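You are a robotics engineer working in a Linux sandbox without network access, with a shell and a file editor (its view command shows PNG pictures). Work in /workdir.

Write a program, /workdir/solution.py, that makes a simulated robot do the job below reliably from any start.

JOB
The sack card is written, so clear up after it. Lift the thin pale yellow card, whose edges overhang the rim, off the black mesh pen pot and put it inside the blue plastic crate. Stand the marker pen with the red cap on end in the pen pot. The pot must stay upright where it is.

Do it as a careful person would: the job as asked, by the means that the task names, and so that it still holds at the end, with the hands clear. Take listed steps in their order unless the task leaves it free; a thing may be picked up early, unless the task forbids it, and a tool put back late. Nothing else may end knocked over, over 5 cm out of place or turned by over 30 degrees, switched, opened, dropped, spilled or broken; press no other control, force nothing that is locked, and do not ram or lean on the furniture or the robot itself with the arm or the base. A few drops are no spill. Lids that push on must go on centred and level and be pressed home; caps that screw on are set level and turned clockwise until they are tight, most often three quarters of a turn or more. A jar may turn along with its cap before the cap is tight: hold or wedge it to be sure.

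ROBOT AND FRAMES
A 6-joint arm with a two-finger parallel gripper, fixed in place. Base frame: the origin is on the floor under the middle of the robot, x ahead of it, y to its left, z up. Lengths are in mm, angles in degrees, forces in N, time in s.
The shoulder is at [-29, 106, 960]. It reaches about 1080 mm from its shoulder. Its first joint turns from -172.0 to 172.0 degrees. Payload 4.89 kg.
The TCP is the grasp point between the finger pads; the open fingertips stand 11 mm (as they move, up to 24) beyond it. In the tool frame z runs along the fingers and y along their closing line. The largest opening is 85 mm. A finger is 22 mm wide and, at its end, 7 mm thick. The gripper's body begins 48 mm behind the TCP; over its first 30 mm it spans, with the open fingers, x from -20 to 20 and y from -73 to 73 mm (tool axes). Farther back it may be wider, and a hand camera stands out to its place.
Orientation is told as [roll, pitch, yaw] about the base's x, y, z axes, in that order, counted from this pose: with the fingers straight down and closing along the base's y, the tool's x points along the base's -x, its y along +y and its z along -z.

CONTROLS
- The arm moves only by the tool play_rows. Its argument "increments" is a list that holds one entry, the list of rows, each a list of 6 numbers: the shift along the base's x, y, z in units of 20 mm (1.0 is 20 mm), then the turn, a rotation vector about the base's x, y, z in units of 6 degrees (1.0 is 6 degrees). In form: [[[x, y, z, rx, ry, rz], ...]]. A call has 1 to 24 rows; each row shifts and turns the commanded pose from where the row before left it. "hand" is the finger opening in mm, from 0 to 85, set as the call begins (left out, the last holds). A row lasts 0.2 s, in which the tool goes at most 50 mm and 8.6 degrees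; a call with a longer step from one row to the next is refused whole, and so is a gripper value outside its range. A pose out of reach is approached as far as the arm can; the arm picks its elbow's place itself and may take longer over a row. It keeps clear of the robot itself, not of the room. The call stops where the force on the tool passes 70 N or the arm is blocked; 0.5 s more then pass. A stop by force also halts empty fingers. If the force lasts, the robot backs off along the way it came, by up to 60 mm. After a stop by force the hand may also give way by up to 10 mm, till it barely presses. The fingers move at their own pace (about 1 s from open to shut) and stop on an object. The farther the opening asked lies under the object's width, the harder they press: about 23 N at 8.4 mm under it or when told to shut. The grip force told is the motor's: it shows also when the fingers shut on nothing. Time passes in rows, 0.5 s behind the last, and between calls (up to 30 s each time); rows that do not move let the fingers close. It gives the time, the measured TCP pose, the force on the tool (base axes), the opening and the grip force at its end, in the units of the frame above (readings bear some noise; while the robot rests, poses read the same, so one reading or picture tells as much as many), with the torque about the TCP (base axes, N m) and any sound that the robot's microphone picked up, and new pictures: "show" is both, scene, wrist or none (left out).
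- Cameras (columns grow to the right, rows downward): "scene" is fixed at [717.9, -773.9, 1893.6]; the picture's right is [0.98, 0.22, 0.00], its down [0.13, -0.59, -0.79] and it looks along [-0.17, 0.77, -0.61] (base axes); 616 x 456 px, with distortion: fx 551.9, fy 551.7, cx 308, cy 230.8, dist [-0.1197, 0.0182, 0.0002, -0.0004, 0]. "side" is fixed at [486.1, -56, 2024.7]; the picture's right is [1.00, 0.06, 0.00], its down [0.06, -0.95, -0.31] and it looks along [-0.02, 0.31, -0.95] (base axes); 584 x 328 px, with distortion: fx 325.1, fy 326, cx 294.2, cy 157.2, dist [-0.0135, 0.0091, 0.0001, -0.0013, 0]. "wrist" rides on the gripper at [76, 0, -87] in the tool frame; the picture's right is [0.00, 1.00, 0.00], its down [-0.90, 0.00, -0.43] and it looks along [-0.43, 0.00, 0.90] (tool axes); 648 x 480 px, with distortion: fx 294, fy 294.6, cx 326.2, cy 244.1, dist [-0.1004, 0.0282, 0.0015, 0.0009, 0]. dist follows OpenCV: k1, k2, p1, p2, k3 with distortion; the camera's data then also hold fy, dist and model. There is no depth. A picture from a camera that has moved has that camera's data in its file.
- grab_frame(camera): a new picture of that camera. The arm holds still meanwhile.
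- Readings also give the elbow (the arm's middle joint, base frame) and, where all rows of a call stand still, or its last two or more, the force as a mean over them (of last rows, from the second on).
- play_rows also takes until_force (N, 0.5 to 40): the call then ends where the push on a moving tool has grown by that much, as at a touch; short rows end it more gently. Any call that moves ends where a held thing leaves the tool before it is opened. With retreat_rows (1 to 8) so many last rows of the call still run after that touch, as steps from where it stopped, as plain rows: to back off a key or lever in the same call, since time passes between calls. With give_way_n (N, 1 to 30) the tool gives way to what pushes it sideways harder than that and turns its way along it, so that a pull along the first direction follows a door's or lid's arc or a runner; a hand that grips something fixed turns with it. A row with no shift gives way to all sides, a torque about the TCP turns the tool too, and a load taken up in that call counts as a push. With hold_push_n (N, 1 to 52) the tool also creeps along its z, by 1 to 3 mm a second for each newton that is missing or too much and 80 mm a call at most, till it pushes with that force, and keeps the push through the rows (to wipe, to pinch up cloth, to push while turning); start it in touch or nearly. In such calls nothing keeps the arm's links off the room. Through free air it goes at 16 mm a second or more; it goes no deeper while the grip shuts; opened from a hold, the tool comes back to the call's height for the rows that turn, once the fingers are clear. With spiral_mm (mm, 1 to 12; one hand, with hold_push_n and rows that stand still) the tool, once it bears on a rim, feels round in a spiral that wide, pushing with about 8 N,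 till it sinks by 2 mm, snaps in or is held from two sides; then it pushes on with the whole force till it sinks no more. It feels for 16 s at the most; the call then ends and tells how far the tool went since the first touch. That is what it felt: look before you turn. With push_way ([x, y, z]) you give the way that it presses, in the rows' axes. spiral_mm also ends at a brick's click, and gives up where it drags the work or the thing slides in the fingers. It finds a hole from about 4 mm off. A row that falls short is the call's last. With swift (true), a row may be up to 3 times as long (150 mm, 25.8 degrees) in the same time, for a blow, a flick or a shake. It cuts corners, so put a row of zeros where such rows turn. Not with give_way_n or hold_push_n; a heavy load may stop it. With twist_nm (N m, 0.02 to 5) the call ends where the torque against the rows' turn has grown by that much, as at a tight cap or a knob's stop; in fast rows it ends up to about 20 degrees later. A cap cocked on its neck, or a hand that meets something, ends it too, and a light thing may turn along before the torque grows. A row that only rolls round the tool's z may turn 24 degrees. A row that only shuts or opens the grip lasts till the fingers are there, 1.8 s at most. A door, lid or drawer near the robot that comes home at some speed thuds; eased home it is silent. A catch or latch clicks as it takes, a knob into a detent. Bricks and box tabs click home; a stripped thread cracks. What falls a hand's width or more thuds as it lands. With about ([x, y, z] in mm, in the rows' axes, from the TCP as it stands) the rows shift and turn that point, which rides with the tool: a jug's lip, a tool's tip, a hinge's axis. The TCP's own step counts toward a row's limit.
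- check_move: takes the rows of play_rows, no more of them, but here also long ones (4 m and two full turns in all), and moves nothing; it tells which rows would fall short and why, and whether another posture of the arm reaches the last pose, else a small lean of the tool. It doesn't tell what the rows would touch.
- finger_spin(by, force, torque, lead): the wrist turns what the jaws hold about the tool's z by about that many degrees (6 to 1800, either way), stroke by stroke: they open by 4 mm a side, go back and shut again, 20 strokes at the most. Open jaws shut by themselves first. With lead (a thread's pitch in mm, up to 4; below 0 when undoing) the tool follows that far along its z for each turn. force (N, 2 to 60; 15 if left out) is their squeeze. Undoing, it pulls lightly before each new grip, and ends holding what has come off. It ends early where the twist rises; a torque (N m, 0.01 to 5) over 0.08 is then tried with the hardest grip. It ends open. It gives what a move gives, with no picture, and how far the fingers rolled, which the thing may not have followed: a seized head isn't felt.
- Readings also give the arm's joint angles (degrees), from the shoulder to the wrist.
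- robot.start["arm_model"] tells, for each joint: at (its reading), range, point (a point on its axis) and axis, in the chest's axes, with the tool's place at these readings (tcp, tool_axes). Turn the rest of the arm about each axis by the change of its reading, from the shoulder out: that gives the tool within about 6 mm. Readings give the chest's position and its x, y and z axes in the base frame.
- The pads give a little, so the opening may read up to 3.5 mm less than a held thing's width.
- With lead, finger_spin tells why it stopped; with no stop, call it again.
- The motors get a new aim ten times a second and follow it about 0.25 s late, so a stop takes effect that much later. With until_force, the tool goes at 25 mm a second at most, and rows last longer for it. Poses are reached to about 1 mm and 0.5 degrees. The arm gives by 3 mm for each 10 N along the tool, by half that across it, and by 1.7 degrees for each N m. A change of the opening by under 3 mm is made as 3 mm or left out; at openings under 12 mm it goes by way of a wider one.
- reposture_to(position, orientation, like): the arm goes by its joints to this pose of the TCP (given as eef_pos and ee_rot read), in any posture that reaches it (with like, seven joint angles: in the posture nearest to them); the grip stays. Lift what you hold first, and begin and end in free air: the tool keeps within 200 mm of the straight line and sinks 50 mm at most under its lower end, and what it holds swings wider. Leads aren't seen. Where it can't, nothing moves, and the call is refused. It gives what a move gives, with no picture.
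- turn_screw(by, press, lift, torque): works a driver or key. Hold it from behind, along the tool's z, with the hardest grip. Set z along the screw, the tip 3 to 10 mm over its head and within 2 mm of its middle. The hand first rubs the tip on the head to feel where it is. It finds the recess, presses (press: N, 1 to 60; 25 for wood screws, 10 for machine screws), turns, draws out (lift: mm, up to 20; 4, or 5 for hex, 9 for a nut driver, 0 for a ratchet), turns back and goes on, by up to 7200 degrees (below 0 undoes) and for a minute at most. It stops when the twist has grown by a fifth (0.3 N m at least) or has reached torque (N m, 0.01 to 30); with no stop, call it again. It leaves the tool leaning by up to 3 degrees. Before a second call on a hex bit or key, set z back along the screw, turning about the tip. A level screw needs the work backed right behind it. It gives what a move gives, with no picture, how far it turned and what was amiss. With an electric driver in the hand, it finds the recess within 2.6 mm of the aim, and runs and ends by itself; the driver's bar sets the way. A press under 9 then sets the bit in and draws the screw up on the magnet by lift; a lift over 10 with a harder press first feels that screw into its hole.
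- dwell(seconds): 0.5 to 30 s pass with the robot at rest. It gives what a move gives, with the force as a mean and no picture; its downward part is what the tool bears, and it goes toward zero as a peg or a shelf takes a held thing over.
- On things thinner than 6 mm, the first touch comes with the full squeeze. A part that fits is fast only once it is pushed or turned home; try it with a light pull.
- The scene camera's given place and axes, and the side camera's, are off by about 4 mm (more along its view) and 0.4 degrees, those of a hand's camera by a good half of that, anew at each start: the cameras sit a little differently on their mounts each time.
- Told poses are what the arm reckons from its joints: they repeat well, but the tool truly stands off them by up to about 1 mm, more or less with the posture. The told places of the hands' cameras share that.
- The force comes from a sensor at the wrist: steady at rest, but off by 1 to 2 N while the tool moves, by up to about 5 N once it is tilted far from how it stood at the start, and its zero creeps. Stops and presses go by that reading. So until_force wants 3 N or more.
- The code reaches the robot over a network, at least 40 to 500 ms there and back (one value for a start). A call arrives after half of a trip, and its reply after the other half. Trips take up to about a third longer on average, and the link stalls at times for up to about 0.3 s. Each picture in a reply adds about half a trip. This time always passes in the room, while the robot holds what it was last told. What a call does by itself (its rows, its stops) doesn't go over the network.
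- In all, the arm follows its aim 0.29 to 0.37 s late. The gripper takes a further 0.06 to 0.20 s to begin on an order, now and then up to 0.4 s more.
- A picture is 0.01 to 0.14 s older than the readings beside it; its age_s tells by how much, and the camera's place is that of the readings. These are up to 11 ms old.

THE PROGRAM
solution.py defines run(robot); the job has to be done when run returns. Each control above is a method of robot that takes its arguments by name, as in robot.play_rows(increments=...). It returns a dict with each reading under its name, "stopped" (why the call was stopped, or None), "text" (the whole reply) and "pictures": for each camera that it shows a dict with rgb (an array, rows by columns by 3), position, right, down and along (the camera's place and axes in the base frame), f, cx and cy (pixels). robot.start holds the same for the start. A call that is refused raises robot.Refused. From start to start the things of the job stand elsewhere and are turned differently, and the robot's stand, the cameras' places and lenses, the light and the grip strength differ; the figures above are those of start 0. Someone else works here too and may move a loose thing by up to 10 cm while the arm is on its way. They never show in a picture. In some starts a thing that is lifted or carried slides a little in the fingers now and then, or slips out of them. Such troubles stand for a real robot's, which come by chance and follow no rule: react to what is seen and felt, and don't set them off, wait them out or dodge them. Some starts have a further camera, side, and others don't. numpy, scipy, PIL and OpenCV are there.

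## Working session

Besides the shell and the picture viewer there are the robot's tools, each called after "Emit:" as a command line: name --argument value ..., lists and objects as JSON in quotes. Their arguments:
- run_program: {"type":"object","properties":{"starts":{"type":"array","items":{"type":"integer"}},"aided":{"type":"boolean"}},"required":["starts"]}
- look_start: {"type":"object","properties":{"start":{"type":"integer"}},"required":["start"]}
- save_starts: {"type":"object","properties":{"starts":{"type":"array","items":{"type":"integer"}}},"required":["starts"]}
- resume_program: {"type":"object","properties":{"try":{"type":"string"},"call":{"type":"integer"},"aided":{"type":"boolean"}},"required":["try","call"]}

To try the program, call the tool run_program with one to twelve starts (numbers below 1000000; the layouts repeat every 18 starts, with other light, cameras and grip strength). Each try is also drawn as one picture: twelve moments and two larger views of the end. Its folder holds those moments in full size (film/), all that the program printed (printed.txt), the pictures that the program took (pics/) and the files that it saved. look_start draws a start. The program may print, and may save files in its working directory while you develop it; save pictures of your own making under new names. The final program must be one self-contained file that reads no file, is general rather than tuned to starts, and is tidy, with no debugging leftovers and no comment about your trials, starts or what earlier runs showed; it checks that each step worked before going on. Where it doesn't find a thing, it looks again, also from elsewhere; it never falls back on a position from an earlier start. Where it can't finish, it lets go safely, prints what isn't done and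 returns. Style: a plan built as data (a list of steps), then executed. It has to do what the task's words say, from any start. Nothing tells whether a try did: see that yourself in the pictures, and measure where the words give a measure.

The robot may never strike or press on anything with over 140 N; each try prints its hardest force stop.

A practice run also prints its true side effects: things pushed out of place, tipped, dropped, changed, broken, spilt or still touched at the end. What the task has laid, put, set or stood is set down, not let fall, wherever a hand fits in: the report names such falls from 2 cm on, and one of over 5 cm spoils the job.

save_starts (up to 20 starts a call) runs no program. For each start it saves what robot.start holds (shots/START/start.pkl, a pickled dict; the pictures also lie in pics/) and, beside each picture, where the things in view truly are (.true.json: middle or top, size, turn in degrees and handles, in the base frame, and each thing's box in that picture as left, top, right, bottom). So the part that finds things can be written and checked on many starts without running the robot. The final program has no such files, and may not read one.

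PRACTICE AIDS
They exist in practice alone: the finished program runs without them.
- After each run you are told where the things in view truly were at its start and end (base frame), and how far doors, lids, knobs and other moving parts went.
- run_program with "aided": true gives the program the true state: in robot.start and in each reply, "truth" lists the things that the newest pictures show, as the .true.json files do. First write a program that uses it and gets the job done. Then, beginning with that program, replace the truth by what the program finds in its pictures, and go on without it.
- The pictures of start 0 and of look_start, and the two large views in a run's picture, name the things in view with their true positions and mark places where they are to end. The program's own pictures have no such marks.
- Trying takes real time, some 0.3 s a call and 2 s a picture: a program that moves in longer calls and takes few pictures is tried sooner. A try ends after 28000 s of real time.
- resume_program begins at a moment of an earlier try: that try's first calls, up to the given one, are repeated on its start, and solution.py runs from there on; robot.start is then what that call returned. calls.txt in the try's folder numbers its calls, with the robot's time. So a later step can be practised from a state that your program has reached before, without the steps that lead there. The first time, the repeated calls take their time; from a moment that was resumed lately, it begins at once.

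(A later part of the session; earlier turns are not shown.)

```bash
cd /workdir/dev; cat p2_map.py p3_arm.py
```

```text
def calibrate(views, places):
    """Fit the hand camera's mounting error, and the card's place, to views of the card from all round.

    Returns the error (a shift and a rotation vector, in the camera's axes) and the place.
    """
    corners = combinations((-1, 1), (-1, 1), (0,)) * np.r_[CARD_HALF, 0]

    def corners_at(place):
        return place[:3] + rotate(turn("z", place[3]), corners)

    seen = [view.project(corners_at(place)) for view, place in zip(views, places)]

    def misfit(values):
        error, place = values[:6], values[6:]
        offsets = [view.remounted(error).project(corners_at(place)) - pixels for view, pixels in zip(views, seen)]
        return np.r_[np.ravel(offsets) / 0.7, error / MOUNT_SPREAD]

    fit = optimize.least_squares(misfit, np.r_[np.zeros(6), places[0]], loss="soft_l1")
    return fit.x[:6], fit.x[6:]


# ---------------------------------------------------------------- the bench and what stands on it

def stereo_heights(view, other, grid, step):
    """The height of what `view` sees towards each point of a level grid; `other` stands beside it along y."""
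    base = other.position[1] - view.position[1]
    way = 1 if base > 0 else -1
    images, seen = [], []
    for each in (view, other):
        log = np.log(each.rgb + 8)
        detail = cv2.GaussianBlur(log, (0, 0), 0.8) - 0.8 * cv2.GaussianBlur(log, (0, 0), 12)
        image, visible = each.sample(detail, grid[:, ::way])
        image = 128 + 160 * (image - np.median(image[visible], axis=0))
        images.append((np.clip(image, 0, 255) * visible[..., None]).astype(np.uint8))
        seen.append(ndimage.binary_erosion(visible, iterations=3))
    lowest, span = -48, 16 * int(np.ceil((48 + 0.55 * abs(base)) / 16))
    matcher = cv2.StereoSGBM_create(lowest, span, 7, P1=1200, P2=7000, disp12MaxDiff=1, preFilterCap=63,
                                    uniquenessRatio=12, speckleWindowSize=80, speckleRange=1,
                                    mode=cv2.STEREO_SGBM_MODE_SGBM_3WAY)
    shift = matcher.compute(*images) / 16
    rows, columns = np.indices(shift.shape)
    partner = np.clip(np.rint(columns - shift).astype(int), 0, shift.shape[1] - 1)
    shift[(shift < lowest) | ~seen[0] | ~seen[1][rows, partner]] = np.nan
    reach = abs(base) / (abs(base) + step * shift[:, ::way])
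    return view.position[2] + (grid[..., 2] - view.position[2]) * reach


def survey_bench(views):
    """From a row of views: the bench's height, its front edge, its colour and a height map of what is on it."""
    step = 2.0
    grid = plane_grid(SEARCH_Z, step, SEARCH_LOW, SEARCH_HIGH + [0, 150])
    depths = []
    for view in views:
        others = sorted(views, key=lambda other: np.linalg.norm(other.position - view.position))[1:3]
        depths.append([stereo_heights(view, other, grid, step) for other in others])
    levels = np.ravel(depths)[::7]
    counts, bins = np.histogram(levels, np.arange(SEARCH_Z - 120, SEARCH_Z + 120, 6))
    bench = float(np.median(levels[np.abs(levels - bins[counts.argmax()] - 3) < 12]))
    tints = [view.sample(view.tint, grid)[0] for view in views]
    flat = [np.abs(np.array(pair) - bench) < 12 for pair in depths]
    wood = np.median(np.concatenate([tint[level.all(0)] for tint, level in zip(tints, flat)]), axis=0)

    # Space is free wherever a line of sight passes through it to a point that can be trusted:
    # bare wood, or a patterned spot on whose height two pairs of views agree.
    heights = np.full(plane_grid(0, CELL).shape[:2], bench + TALLEST)
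    bench_x = []
    for view, (first, second), tint, level in zip(views, depths, tints, flat):
        wooden = (np.abs(cv2.blur(tint, (3, 3)) - wood)[..., :2] < [0.055, 0.15]).all(-1)
        unmatched = np.isnan(first) & np.isnan(second)
        bare = ndimage.binary_opening((level.any(0) | unmatched) & wooden, iterations=2)
        patterned = cv2.blur(np.abs(tint[..., 2] - np.roll(tint[..., 2], 3, axis=1)), (15, 9)) > 0.1
        trusted = bare | ndimage.binary_opening(patterned & (np.abs(first - second) < 14))
        bench_x.append(grid[bare & level.all(0), 0])
        ends = np.where(bare, bench, first)[trusted]
        rays = (grid[trusted] - view.position) / (SEARCH_Z - view.position[2])
        for z in np.arange(bench, bench + TALLEST, CELL):
            passing = view.position + rays[ends < z + 4] * (z - view.position[2])
            cells = np.rint((passing[:, :2] - SEARCH_LOW) / CELL).astype(int)
            cells = cells[((cells >= 0) & (cells < heights.shape)).all(1)]
            hits = np.bincount(np.ravel_multi_index(cells.T, heights.shape), minlength=heights.size)
            heights[(hits.reshape(heights.shape) >= 6) & (heights > z)] = z
    front = float(np.percentile(np.concatenate(bench_x), 0.3))
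    heights[plane_grid(0, CELL)[..., 0] < front + 2 * CELL] = bench
    return bench, front, wood, ndimage.grey_dilation(ndimage.grey_opening(heights, 3), 3)


# ---------------------------------------------------------------- the arm and the hand
# A pose is a TCP position with a matrix whose columns are the tool's axes. Both may hold many poses.

TOOL_DOWN = np.diag([-1.0, 1.0, -1.0])
CAMERA = np.array([76.0, 0.0, -87.0])
PAD_HALF_WIDTH, PAD_LENGTH, PAD_THICKNESS = 11.0, 37.0, 7.0


def tool_axes(way, dip, roll):
    """The tool pointing along azimuth `way` and `dip` below level; at roll 0 its camera is on top."""
    return turn("z", way) @ turn("y", 90 + np.asarray(dip, float)) @ turn("z", 180 + np.asarray(roll, float))


def tip_reach(opening):
    """How far the fingertips stand beyond the TCP; they swing on links."""
    return np.sqrt(57.5 ** 2 - (opening / 2 - 5.5) ** 2) - 33.0


def finger_balls(opening):
    """The finger pads as balls [x, y, z, radius] in the tool frame."""
    radius = PAD_THICKNESS / 2
    across, along = PAD_HALF_WIDTH - radius, tip_reach(opening) - radius
    return combinations((-across, across), (-opening / 2 - radius, opening / 2 + radius),
                        (along, along - 15, along - 30), (radius,))


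def hand_balls(opening):
    """The rest of the hand, with its camera."""
    half = opening / 2
    side = [[0, half + 10, tip_reach(opening) - 44, 15], [0, 0.55 * half + 31, -42, 16],
            [0, 0.2 * half + 46, -64, 19], [0, 24, -68, 23]]
    middle = [[0, 0, -96, 41], [0, 0, -130, 41], [52, 0, -118, 20], [82, 0, -97, 30]]
    return np.r_[side, np.multiply(side, [1, -1, 1, 1]), middle]


def place_balls(balls, position, axes):
    """Balls in the tool frame, carried to these poses: (centres, radii)."""
    return position[..., None, :] + np.einsum("...ij,kj->...ki", axes, balls[:, :3]), balls[:, 3]


def segment_distance(points, start, end):
    along = (end - start)[..., None, :]
    offset = points - start[..., None, :]
    share = np.clip((offset * along).sum(-1) / (along * along).sum(-1), 0, 1)
    return np.linalg.norm(offset - share[..., None] * along, axis=-1)


class Arm:
    """Kinematics of the arm in the posture that it starts in: elbow up, wrist unflipped."""

    UPPER, FORE, SIDEWAYS, WRIST, HAND = 425.0, 392.0, 134.0, 100.0, 242.0
    PLATE_MIDDLE, PLATE_HALF = np.array([-38.0, -40.0, -163.0]), np.array([145.0, 177.0])  # of the robot's stand
    JOINTS = [0, 1, 3, 4, 5, 6]  # the readings that belong to a joint

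    def __init__(self, start):
        model = start["arm_model"]
        self.base = np.add(start["chest position"], model["point"][0])
        self.limits = np.array(model["range"])[self.JOINTS]

    def _links(self, joints):
        q = np.moveaxis(np.radians(joints), -1, 0)[..., None]
        out, side = heading(joints[..., 0]), heading(joints[..., 0] + 90)
        elbow = self.base + self.UPPER * (np.sin(q[1]) * out + np.cos(q[1]) * UP)
        wrist = elbow + self.FORE * (np.sin(q[1] + q[2]) * out + np.cos(q[1] + q[2]) * UP)
        bend = q[1] + q[2] - q[3]
        link = np.cos(bend) * out - np.sin(bend) * UP
        z = np.cos(q[4]) * side - np.sin(q[4]) * (np.sin(bend) * out + np.cos(bend) * UP)
        x = -np.cos(q[5]) * link - np.sin(q[5]) * np.cross(z, link)
        return side, elbow, wrist, link, np.stack([x, np.cross(z, x), z], -1)

    def pose(self, joints):
        side, _, wrist, link, axes = self._links(joints)
        return wrist + self.SIDEWAYS * side + self.WRIST * link + self.HAND * axes[..., 2], axes

    def joints(self, position, axes):
        """Joint angles for these poses; NaN where one is out of reach."""
        z = axes[..., 2]
        centre = position - self.HAND * z - self.base
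        with np.errstate(invalid="ignore", divide="ignore"):
            pan = azimuth(centre) - np.degrees(np.arcsin(self.SIDEWAYS / np.hypot(centre[..., 0], centre[..., 1])))
            out, side = heading(pan), heading(pan + 90)
            swing = np.arccos(np.clip((z * side).sum(-1), -1, 1))
            bend = np.arctan2(-(z * out).sum(-1), -z[..., 2])
            link = np.cos(bend)[..., None] * out - np.sin(bend)[..., None] * UP
            wrist = centre - self.WRIST * link
            far, high = (wrist * out).sum(-1), wrist[..., 2]
            elbow = np.arccos((far ** 2 + high ** 2 - self.UPPER ** 2 - self.FORE ** 2) / (2 * self.UPPER * self.FORE))
        lift = np.arctan2(far, high) - np.arctan2(self.FORE * np.sin(elbow), self.UPPER + self.FORE * np.cos(elbow))
        roll = np.arctan2(-(axes[..., 0] * np.cross(z, link)).sum(-1), -(axes[..., 0] * link).sum(-1))
        joints = np.degrees(np.stack([np.radians(pan), lift, elbow, lift + elbow - bend, swing, roll], -1))
        middle = self.limits.mean(1)
        return (joints - middle + 180) % 360 - 180 + middle

    def slack(self, joints):
        """Degrees to spare before a joint's stop, a straight elbow or a straight wrist."""
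        stops = np.minimum(joints - self.limits[:, 0], self.limits[:, 1] - joints).min(-1)
        singular = np.minimum(joints[..., 2] - 14, np.minimum(joints[..., 4], 180 - joints[..., 4]) - 10)
        return np.nan_to_num(np.minimum(stops, singular), nan=-1.0)

    def balls(self, joints):
        """The links as (centres, radii); the wrist's come last."""
        side, elbow, wrist, link, axes = self._links(joints)
        corner = wrist + self.SIDEWAYS * side
        neck = corner + self.WRIST * link
        upper = [(self.base + share * (elbow - self.base) + 138 * side, 56) for share in (0.5, 0.67, 0.84)]
        joint = [(elbow + offset * side, 64) for offset in (0, 70, 150)]
        fore = [(elbow + share * (wrist - elbow) + 7 * side, 44) for share in np.linspace(0.2, 0.88, 6)]
        end = [(wrist - 8 * side, 48), (wrist + 55 * side, 44), (corner - 15 * link, 48), (corner + 45 * link, 44),
               (neck - 15 * axes[..., 2], 48), (neck + 35 * axes[..., 2], 44), (neck + 80 * axes[..., 2], 42)]
        parts = upper + joint + fore + end
        return np.stack([centre for centre, _ in parts], -2), np.array([radius for _, radius in parts], float)

    def self_gap(self, joints, hand):
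        """The least gap between the wrist or the hand (centres, radii) and the rest of the robot."""
        side, elbow, wrist, _, _ = self._links(joints)
        base = np.broadcast_to(self.base, elbow.shape)
        centres, radii = self.balls(joints)
        centres, radii = np.concatenate([centres[..., -7:, :], hand[0]], -2), np.r_[radii[-7:], hand[1]]
        limbs = [(base - 200 * UP, base, 75), (base, base + 150 * side, 66), (base + 138 * side, elbow + 138 * side, 56)]
        gaps = [(segment_distance(centres, a, b) - radii - r).min(-1) for a, b, r in limbs]
        gaps.append((segment_distance(hand[0], elbow + 7 * side, wrist + 7 * side) - hand[1] - 44).min(-1))
        over_plate = centres - self.base - self.PLATE_MIDDLE
        gaps.append((prism_distance(box_distance(over_plate, self.PLATE_HALF), over_plate[..., 2]) - radii).min(-1))
        return np.min(gaps, 0)


# ---------------------------------------------------------------- the room

class Room:
    """What has been seen of the bench. A thing's place is [x, y, z, yaw], or None if it is not in the way."""

    def __init__(self, bench, front, heights):
        self.bench, self.front = bench, front
        self.crate = self.pot = self.card = self.marker = None
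        self._build(heights)

    @classmethod
    def unseen(cls):
        """Before the first look, all of the bench counts as taken."""
        cells = plane_grid(0, CELL)
        return cls(SEARCH_Z, SEARCH_LOW[0], np.where(cells[..., 0] > SEARCH_LOW[0] + 100, SEARCH_Z + TALLEST, 0))

    def _build(self, heights):
        self.heights = heights
        levels = self.bench + np.arange(0, 2 * TALLEST, CELL)
        self.field = ndimage.distance_transform_edt(levels > heights[..., None], CELL).astype(np.float32)

    def settle(self, eye):
        """Take the things that are known by their own shapes out of the height map, with what they hide from `eye`."""
        tops = plane_grid(0, CELL) + self.heights[..., None] * UP

        def seen_at(z):
            return eye + (tops - eye) * (z - eye[2]) / (tops[..., 2:] - eye[2])

        known = (self.heights < self.bench + 15) | (self.crate_distance(tops) < 35)
        for z in self.bench + np.linspace(0, POT_HEIGHT, 3):
            known |= level_distance(seen_at(z), self.pot) < POT_RADIUS + 25
        if self.card is not None:
            known |= self.card_distance(seen_at(self.card[2])) < 25
        if self.marker is not None:
            known |= (self.marker_distance(seen_at(self.marker[2])) < 30) & (self.heights < self.bench + 55)
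        heights = np.where(known, self.bench - CELL, self.heights)

        # The map is least sure of the tops of tall things, so all of such a thing counts as the tallest.
        tall = ndimage.binary_propagation(heights > self.bench + 135, mask=heights > self.bench + 70)
        self._build(np.where(ndimage.binary_dilation(tall), self.bench + TALLEST, heights))

    def changed(self, **places):
        room = copy.copy(self)
        vars(room).update(places)
        return room

    @property
    def card_on_pot(self):
        return self.card is not None and self.card[2] > self.bench + POT_HEIGHT / 2

    @staticmethod
    def local(points, place):
        return (points - place[:3]) @ turn("z", place[3])

    def crate_distance(self, points):
        return box_distance(self.local(points, self.crate), CRATE_RIM_HALF)

    def card_distance(self, points):
        return box_distance(self.local(points, self.card), CARD_HALF)

    def marker_distance(self, points):
        local = self.local(points, self.marker)
        local[..., 0] -= np.clip(local[..., 0], -CAP_HALF, TAIL_END)
        return np.linalg.norm(local, axis=-1) - MARKER_RADIUS

    def support_distance(self, points):
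        """Level distance to what the card lies on."""
        return level_distance(points, self.pot) - POT_RADIUS if self.card_on_pot else self.front - points[..., 0]

    def clutter_distance(self, points):
        index = np.moveaxis((points - np.r_[SEARCH_LOW, self.bench]) / CELL, -1, 0)
        return ndimage.map_coordinates(self.field, index, order=1, mode="nearest")

    def distances(self, points):
        """From these points to each obstacle."""
        before, height = self.front - points[..., 0], points[..., 2] - self.bench
        found = {"clutter": self.clutter_distance(points), "bench": prism_distance(before, height),
                 "drawers": prism_distance(before - 40, height + 70)}
        if self.crate is not None:
            outside = self.crate_distance(points)
            found["crate"] = prism_distance(np.abs(outside + CRATE_WALL / 2) - CRATE_WALL / 2, height - CRATE_HEIGHT)
            found["crate floor"] = prism_distance(outside, height - CRATE_FLOOR)
        if self.pot is not None:
            found["pot"] = prism_distance(level_distance(points, self.pot) - POT_RADIUS, height - POT_HEIGHT)
        if self.card is not None:
            found["card"] = np.hypot(np.maximum(self.card_distance(points), 0), points[..., 2] - self.card[2])
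        if self.marker is not None:
            found["marker"] = self.marker_distance(points)
        return found

    def elbow_room(self, points, *others):
        """Level distance from points on the bench to what stands on it, and to these other obstacles."""
        distances = self.distances(points * [1, 1, 0] + (self.bench + 3 * CELL) * UP)
        return np.min([distances[name] for name in ("clutter", "crate", "pot", *others) if name in distances], 0)
```

```bash
cd /workdir/dev; cat p4_plan.py
```

```text
# ---------------------------------------------------------------- things in the hand

@dataclass
class Load:
    """A held thing's pose, and its shape as balls, in the tool frame."""

    origin: np.ndarray
    axes: np.ndarray
    balls: np.ndarray
    for_crate: bool


def in_hand(place, position, axes):
    """A level thing's pose in the frame of a tool at this pose."""
    return (place[:3] - position) @ axes, axes.T @ turn("z", place[3])


def swing(vector, goal):
    return Rotation.align_vectors([goal], [vector])[0].as_matrix()


def held_card(card, position, axes):
    """The card once the pads have shut on it and turned it to their plane."""
    origin, card_axes = in_hand(card, position, axes)
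    flat, tip = swing(card_axes[:, 2], [0, np.sign(card_axes[1, 2]), 0]), np.array([0, 0, tip_reach(0)])
    origin, card_axes = (tip + flat @ (origin - tip)) * [1, 0, 1], flat @ card_axes
    spots = origin + combinations((-1, -0.33, 0.33, 1), (-1, 0, 1), (0,)) * np.r_[CARD_HALF, 0] @ card_axes.T
    return Load(origin, card_axes, np.c_[spots, np.ones(len(spots))], True)


def held_marker(marker, position, axes):
    """The marker once the pads have shut on it and lined it up."""
    origin, marker_axes = in_hand(marker, position, axes)
    origin, marker_axes = origin * [1, 0, 1], swing(marker_axes[:, 0], marker_axes[:, 0] * [1, 0, 1]) @ marker_axes
    spots = origin + np.outer(MARKER_STATIONS, marker_axes[:, 0])
    return Load(origin, marker_axes, np.c_[spots, np.full(len(spots), MARKER_RADIUS)], False)


# ---------------------------------------------------------------- choosing poses
# Each chooser lays out many ways of doing its step as straight legs between TCP positions, with the
# tool's turn held, and ranks them by the room that they leave. Lower costs are better.

LEAST_GAP, PATH_GAP, EASY_GAP = 8.0, 35.0, 45.0
CARD_OPENING, MARKER_OPENING, WIDE_OPEN = 44.0, 34.0, 85.0
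GRIP_STATION = -6.0  # where the marker is held, from the middle of its cap
MARKER_STATIONS = np.linspace(MARKER_RADIUS - CAP_HALF, TAIL_END - MARKER_RADIUS, 6)
SIGHT = np.array([-0.2, 0.0, 0.98])  # the hand camera's clearest line of sight, in the tool frame


@dataclass
class Way:
    cost: float
    stops: np.ndarray  # TCP positions, in order
    axes: np.ndarray


def cheapest_first(ways):
    return sorted(ways, key=lambda way: way.cost)


def leg_lengths(positions, axes):
    """The lengths of the legs of paths of poses; a degree of turn counts as 6 mm."""
    cosines = ((axes[..., 1:, :, :] * axes[..., :-1, :, :]).sum((-1, -2)) - 1) / 2
    return np.maximum(np.linalg.norm(np.diff(positions, axis=-2), axis=-1),
                      6 * np.degrees(np.arccos(np.clip(cosines, -1, 1))))


class Planner:
    """Plans for an arm that stands at these joint angles."""

    def __init__(self, arm, room, joints):
        self.arm, self.room, self.joints = arm, room, joints

    def supposing(self, way=None, **places):
        """The planner for things at other places, and for the arm at the end of a way."""
        joints = self.joints if way is None else self.arm.joints(way.stops[-1], way.axes)
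        return Planner(self.arm, self.room.changed(**places), joints)

    def gap(self, joints, opening, load=None, touch=()):
        """The least gap round the robot.

        The pads and the load may come up to what `touch` names, and the hand needs half the gap to it.
        """
        position, axes = self.arm.pose(joints)
        hand = place_balls(hand_balls(opening), position, axes)
        pads = place_balls(np.r_[finger_balls(opening), load.balls] if load else finger_balls(opening), position, axes)
        gaps = [self.arm.self_gap(joints, hand)]
        for (centres, radii), weight in ((self.arm.balls(joints), 1), (hand, 2), (pads, None)):
            for name, distance in self.room.distances(centres).items():
                if name not in touch or weight:
                    gaps.append((distance - radii).min(-1) * (weight if name in touch else 1))
        return np.min(gaps, 0)

    def rank(self, stops, axes, costs, opening, load=None, touch=()):
        """The workable ways, best first."""
        if not len(stops):
            return []
        shares = np.linspace(0, 1, 3, endpoint=False)[:, None]
        legs = stops[:, :-1, None] + shares * np.diff(stops, axis=1)[:, :, None]
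        path = np.concatenate([legs.reshape(len(stops), -1, 3), stops[:, -1:]], 1)
        joints = self.arm.joints(path, np.broadcast_to(axes[:, None], path.shape + (3,)))
        slack = self.arm.slack(joints).min(1)
        smooth = (np.abs(np.diff(joints, axis=1)) < 45).all((1, 2))
        left, gap = np.flatnonzero((slack > 3) & smooth), np.full(len(stops), np.inf)
        for point in np.argsort(path[..., 2].mean(0)):
            if len(left):
                gap[left] = np.minimum(gap[left], self.gap(joints[left, point], opening, load, touch))
                left = left[gap[left] > LEAST_GAP]
        journey = np.linalg.norm(joints[:, 0] - self.joints, axis=1)
        costs = costs + 8 * ramp(gap, EASY_GAP, 0) ** 2 + 2 * ramp(slack, 20, 0) ** 2 + journey / (80 if load else 240)
        return cheapest_first(Way(costs[i], stops[i], axes[i]) for i in left)

    def paired(self, grips, load_of, sequels_of):
        """Rank grips together with the best way of going on that each one leaves."""
        ranked, tried = [], set()
        for grip in grips:
            load = load_of(grip)
            hold = (*np.rint(4 * load.axes[:, 0]), *np.rint(load.axes[:, 2]), load.origin[0] > 0)
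            if hold not in tried and not any(grip.cost + 2 > way.cost for way in ranked):
                tried.add(hold)
                ranked += [replace(grip, cost=grip.cost + sequel.cost) for sequel in sequels_of(grip, load)[:1]]
        return cheapest_first(ranked)

    # ---- paths

    def paths(self, goal, anchor):
        """Paths of joint angles to a goal; most of them carry `anchor`, a point of the tool, up, over and down."""
        share = np.linspace(0, 1, 81)[:, None]
        start, change = self.joints, goal - self.joints
        first, last = (position + axes @ anchor for position, axes in map(self.arm.pose, (start, goal)))
        up, down = ramp(share, 0, 0.2), ramp(share, 0.8, 1)
        timings = [((0.12, 0.88), (0.12, 0.88)), ((0.12, 0.5), (0.42, 0.88)), ((0.5, 0.88), (0.12, 0.58))]
        paths = [start + share * change]
        for (carry, twist), lift, back in itertools.product(timings, (0, 40, 90, 160, 250), (0, -60, 90)):
            carried, twisted = ramp(share, *carry), ramp(share, *twist)
            joints = start + np.c_[carried, np.tile(twisted, 5)] * change
            axes, top = self.arm.pose(joints)[1], max(first[2], last[2]) + lift
            points = first + carried * (last - first) - back * (up - down) * heading(joints[:, 0])
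            points[:, 2:] = first[2] + up * (top - first[2]) + down * (last[2] - top)
            paths.append(self.arm.joints(points - axes @ anchor, axes))
        bulges = np.random.default_rng(0).normal([0, -15, -10, 0, 0, 0], [15, 15, 20, 25, 20, 25], (150, 6))
        return np.array(paths + [paths[0] + bulge * np.sin(np.pi * share) for bulge in bulges])

    def tolls(self, points, load):
        """What a millimetre of carrying costs at these points: most where a falling load would be out of reach."""
        room = self.room
        in_crate = ramp(room.crate_distance(points), -20, -70)
        astray = ramp(points[..., 0], room.front + 60, room.front) + ramp(room.elbow_room(points), 40, 0) * (1 - in_crate)
        return 1 + 2 * astray + (-0.8 if load.for_crate else 3) * in_crate + (points[..., 2] - room.bench) / 600

    def route(self, goal, opening, load=None):
        """The cheapest free path of joint angles to a goal, or None."""
        ends = np.array([self.joints, goal])
        anchor = load.balls[:, :3].mean(0) if load else np.zeros(3)
        paths = self.paths(goal, anchor)
        paths = paths[(np.abs(np.diff(paths, axis=1)) < 12).all((1, 2))
                      & (self.arm.slack(paths).min(1) > min(1, self.arm.slack(ends).min() - 1))]
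        positions, axes = self.arm.pose(paths)
        lengths = leg_lengths(positions, axes)
        costs = lengths * (self.tolls((positions + axes @ anchor)[:, 1:], load) if load else 1)
        end_gaps = self.gap(ends, opening, load) - 3
        chosen, least_lack = None, np.inf
        for index in np.argsort(costs.sum(1)):
            gaps, along = self.gap(paths[index], opening, load), np.r_[0, np.cumsum(lengths[index])]
            needs = np.minimum(PATH_GAP, np.minimum(end_gaps[0] + along / 8, end_gaps[1] + (along[-1] - along) / 8))
            lack = (needs - gaps).max()
            if lack <= 0:
                return paths[index]
            if lack < least_lack and (gaps > np.minimum(needs, 2 * LEAST_GAP) - 4).all():
                chosen, least_lack = paths[index], lack
        return chosen

    # ---- looking and drawing

    def viewpoints(self, target, distance, bearing, lean):
        """Poses from which the hand camera sees a point: about this far off, along this bearing, with this lean."""
        turned, leans, reach = combinations(np.arange(-180, 180, 20), (0, 10, 20, 30, 40), (1, 1.25, 1.5)).T
        axes = tool_axes(bearing + turned, 90 - leans, 180)
        sight = distance * reach[:, None] * rotate(axes, SIGHT)
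        distances = self.room.distances(target - np.linspace(0.25, 1, 8)[:, None, None] * sight)
        hidden = np.min([distances[name] for name in ("clutter", "crate") if name in distances], (0, 1)) < 12
        costs = np.abs(turned) / 40 + np.abs(leans - lean) / 15 + 3 * (reach - 1) + 6 * hidden
        return self.rank((target - sight - rotate(axes, CAMERA))[:, None], axes, costs, WIDE_OPEN)

    def strokes(self, point, shift, touch):
        """Ways to press the shut fingertips on a point and draw them along: [above, on it, drawn, above]."""
        bearing, lean, yaw = combinations(np.arange(0, 360, 45), (0, 20, 35), np.arange(0, 360, 45)).T
        axes = turn("z", azimuth(shift) + bearing) @ turn("y", lean) @ turn("z", yaw - bearing) @ TOOL_DOWN
        sag = np.abs(axes[:, 2, :2]) @ [PAD_HALF_WIDTH, PAD_THICKNESS]
        on = point - tip_reach(0) * axes[..., 2] + sag[:, None] * UP
        stops = on[:, None] + [70 * UP, 0 * UP, shift, shift + 70 * UP]
        return self.rank(stops, axes, lean / 15, 0, touch=("bench", *touch))

    # ---- the card

    def pinches(self):
        """Ways to slide the fingers round an overhanging part of the card: [above, before, round it, at, lifted]."""
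        room = self.room
        ways, offsets = combinations(np.arange(0, 360, 6), np.arange(-64, 65, 4)).T
        ahead, side, along = heading(ways), heading(ways + 90), np.arange(-80.0, 81, 2)
        middle = room.card[:3] + offsets[:, None] * side
        lanes = middle[:, None] + np.linspace(-1, 1, 5)[:, None] * PAD_HALF_WIDTH * side[:, None]
        points = lanes[:, None] + along[:, None, None] * ahead[:, None, None]
        on_card, to_support = room.card_distance(points) < 0, room.support_distance(points)

        # The lower finger stops short of the support, and the card's edge stays on the pads.
        blocked = to_support.min(2) < (6 if room.card_on_pot else 3)
        depth = np.minimum(np.where(blocked, along - 1, 0).min(1), np.where(on_card.any(2), along, 0).min(1) + 27)
        overlap = (on_card.mean(2) * (along < depth[:, None])).sum(1) / 14

        dips = (6, 12, 18) if room.card_on_pot else (12, 20, 28, 36)
        index, dips, rolls = combinations(np.flatnonzero(overlap > 0.45), dips, (-90, 90)).reshape(-1, 3).T
        index = index.astype(int)
        axes = tool_axes(ways[index], dips, rolls)
        rise = np.full(len(index), 10.0)
        if room.card_on_pot:
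            # The shut pads lift the near edge so far that the card's far side does not bear on the rim.
            far_rim = (room.pot - room.card)[:3] @ ahead[index].T + POT_RADIUS
            rise = (far_rim - depth[index]) * np.tan(np.radians(dips)) + 2
        at = middle[index] + depth[index, None] * ahead[index] + rise[:, None] * UP - tip_reach(0) * axes[..., 2]
        around = at - np.maximum(rise - np.minimum(8, 14 - dips / 3), 0)[:, None] * UP
        before = around - 55 * ahead[index]
        stops = np.stack([before + 90 * UP, before, around, at, at + 90 * UP], 1)
        touch = ("card", "pot" if room.card_on_pot else "bench")
        return self.rank(stops, axes, 3 * (1 - overlap[index]) + dips / 12, CARD_OPENING, touch=touch)

    def layings(self, load):
        """Ways to lay the card down in the crate: [above, edge on the floor, hand low, hand free, above]."""
        crate, floor = self.room.crate, self.room.bench + CRATE_FLOOR
        ways = []
        for quarter in range(4):
            # The card slopes down to one of its edges, along the x of `slide`.
            slide = load.axes @ turn("z", 90 * quarter)
            if slide[2, 0] < 0.6:
                continue
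            half = CARD_HALF[::-1] if quarter % 2 else CARD_HALF
            spots = combinations(np.arange(-120, 121, 24), np.arange(-72, 73, 24), (0,), np.arange(0, 360, 15))
            corners = combinations((-half[0], half[0]), (-half[1], half[1]), (0,))
            lying = spots[:, None, :3] + np.einsum("nij,kj->nki", turn("z", spots[:, 3]), corners)
            margin = -box_distance(lying, CRATE_RIM_HALF - CRATE_WALL).max(1)
            index, slopes, slants = combinations(np.flatnonzero(margin > 12), (45, 55, 65, 73, 80), (0, 70)).T
            spot, margin = spots[index.astype(int)], margin[index.astype(int)]
            downhill = heading(spot[:, 3] + crate[3])
            axes = turn("z", spot[:, 3] + crate[3]) @ turn("y", slopes) @ slide.T
            rests = np.r_[crate[:2], floor] + rotate(turn("z", crate[3]), spot[:, :3])
            down = rests + half[0] * downhill + 2 * UP - rotate(axes, load.origin + half[0] * slide[:, 0])

            # Opened, the lower finger takes the high edge down with it and then draws out from under it.
            balls = finger_balls(CARD_OPENING)
            pads, radii = place_balls(balls[balls[:, 1] * slide[1, 2] < 0], down, axes)
            under = ((pads - rests[:, None]) * downhill[:, None]).sum(-1).max(1) + radii[0] + half[0]
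            sink = (pads[..., 2] - radii).min(1) - floor - 7
            low = down - sink[:, None] * UP - (under - 8)[:, None] * downhill
            free = low - 20 * downhill
            rise = (CRATE_HEIGHT + 30) * UP - slants[:, None] * heading(azimuth(down - self.arm.base))
            stops = np.stack([down + rise, down, low, free, free + rise], 1)
            costs = slopes / 40 + half[0] / 25 + ramp(margin, 60, 20) + 2 * (1 - slide[2, 0]) + slants / 200
            ways += self.rank(stops, axes, costs, CARD_OPENING, load, touch=("bench", "crate floor"))
        return cheapest_first(ways)

    def card_grips(self):
        card = self.room.card
        return self.paired(self.pinches(), lambda way: held_card(card, way.stops[-2], way.axes),
                           lambda way, load: self.supposing(way, card=None).layings(load))

    def card_strokes(self):
        """Ways to draw the card, flat on the bench, some way towards a spot on the edge where it can be pinched."""
        room, card = self.room, self.room.card
        rim = rotate(turn("z", card[3]), outline(CARD_HALF, count=5, trim=1)[0])
        edge_x = room.front + max(12, rim[:, 0].max() - 45)
        grid = plane_grid(card[2], CELL, (edge_x, card[1] - 50 * CELL), (max(card[0], edge_x) + 150, card[1] + 50 * CELL))
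        tolls = 40 * ramp(room.elbow_room(grid[:, :, None] + rim).min(-1), 20, -10) ** 2
        tolls += 4 * ramp(grid[..., 0], edge_x + 40, edge_x)
        if room.marker is not None:
            tolls += 5 * (room.marker_distance(grid[:, :, None] + rim).min(-1) < 12)
        to_go = np.full(tolls.shape, 1e6)
        for column in np.flatnonzero(tolls[0, 2::4] < 6) * 4 + 2:
            for pinch in self.supposing(card=np.r_[grid[0, column], card[3]]).pinches()[:1]:
                to_go[0, column] = 6 * pinch.cost
        moves = combinations((-1, 0, 1), (-1, 0, 1)).astype(int)
        lengths = np.linalg.norm(moves, axis=1)
        for _ in range(sum(tolls.shape)):
            to_go = np.minimum(to_go, tolls + ndimage.grey_erosion(to_go, structure=-lengths.reshape(3, 3), mode="nearest"))
        cell = np.array([max(0, round((card[0] - edge_x) / CELL)), 50])
        if to_go[tuple(cell)] >= 1e6:
            return []
        for _ in range(7):
            around = np.clip(cell + moves, 0, np.array(tolls.shape) - 1)
            cell = around[(to_go[tuple(around.T)] + 0.9 * lengths).argmin()]
        shift = grid[tuple(cell)] - card[:3]
        if np.linalg.norm(shift) < 3:
            return []
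        return self.strokes(card[:3] - 12 * shift / np.linalg.norm(shift), shift, ("card",))

    # ---- the marker

    def cap_grips(self):
        """Ways to take the lying marker by its cap: [above, at, lifted]. With a tilt the hand leans back over the cap."""
        marker = self.room.marker
        tilt, roll, skew, bank = combinations((0, 10, 20, 30, 40), (0, 180), (0, -7, 7), (0, -8, 8, -14, 14)).T
        axes = turn("z", marker[3] + skew) @ turn("x", bank) @ tool_axes(0, 90 - tilt, roll)
        # Open or shut, the fingers' lowest corner passes just over the bench.
        tips = [[PAD_HALF_WIDTH, opening / 2 + PAD_THICKNESS, tip_reach(opening)]
                for opening in (MARKER_OPENING, 2 * MARKER_RADIUS)]
        height = (np.abs(axes[:, 2]) @ np.transpose(tips)).max(1) + 2 - MARKER_RADIUS
        at = marker[:3] + GRIP_STATION * heading(marker[3]) + (height / axes[:, 2, 2])[:, None] * axes[..., 2]
        stops = at[:, None] + np.outer((110, 0, 110), UP)
        costs = np.abs(tilt - 20) / 25 + roll / 180 + np.abs(skew) / 7 + np.abs(bank) / 6
        return self.rank(stops, axes, costs, MARKER_OPENING, touch=("bench", "marker"))

    def standings(self, load):
        """Ways to stand the marker in the pot: [above, on its floor, clear, above]."""
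        way, lean = combinations(np.arange(0, 360, 6), (0, 8, 15)).T
        along = load.axes[:, 0]
        across = np.array([0.0, 0.0, 1.0]) - along[2] * along
        across /= np.linalg.norm(across)
        axes = turn("z", way) @ turn("y", lean) @ np.array([across, np.cross(-along, across), -along])
        tail = self.room.pot[:3] + POT_FLOOR * UP - (POT_HEIGHT / 2 * np.tan(np.radians(lean)))[:, None] * heading(way)
        down = tail - rotate(axes, load.origin + TAIL_END * along)
        clear = down - 50 * axes[..., 2] + 45 * UP
        stops = np.stack([down + (POT_HEIGHT + 30) * UP, down, clear, clear + 50 * UP], 1)
        return self.rank(stops, axes, lean / 5, MARKER_OPENING, load, touch=("pot", "bench"))

    def marker_grips(self):
        marker = self.room.marker
        return self.paired(self.cap_grips(), lambda way: held_marker(marker, way.stops[-2], way.axes),
                           lambda way, load: self.supposing(way, marker=None).standings(load))

    def marker_strokes(self):
        """Ways to bring the marker to where its cap can be gripped: slid along under the fingertips, or raked sideways."""
        room, marker = self.room, self.room.marker
        along, across = heading(marker[3]), heading(marker[3] + 90)
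        middle = marker[:3] + MARKER_STATIONS.mean() * along
        body = marker[:3] + np.outer(MARKER_STATIONS, along)
        ways = []
        for way, length in itertools.product((along, -along, across, -across), (40, 70, 110, 160, 220)):
            swept = body + np.linspace(0, length, 12)[:, None, None] * way
            room_left = np.minimum(room.elbow_room(swept), swept[..., 0] - room.front - 15).min(1)
            if room_left.min() < min(room_left[0] - 4, MARKER_RADIUS + 8):
                continue
            for grip in self.supposing(marker=marker + np.r_[length * way, 0]).cap_grips()[:1]:
                if abs(way @ along) > 0.5:
                    tops = middle + np.outer((0, -40, 40), along) + MARKER_RADIUS * UP
                    strokes = [stroke for top in tops
                               for stroke in self.strokes(top, length * way, ("marker", "clutter", "crate", "pot"))[:1]]
                else:
                    strokes = self.strokes(middle - 24 * way - MARKER_RADIUS * UP, (length + 6) * way, ("marker",))[:1]
                ways += [replace(stroke, cost=stroke.cost + grip.cost + length / 80) for stroke in strokes]
        return cheapest_first(ways)
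```

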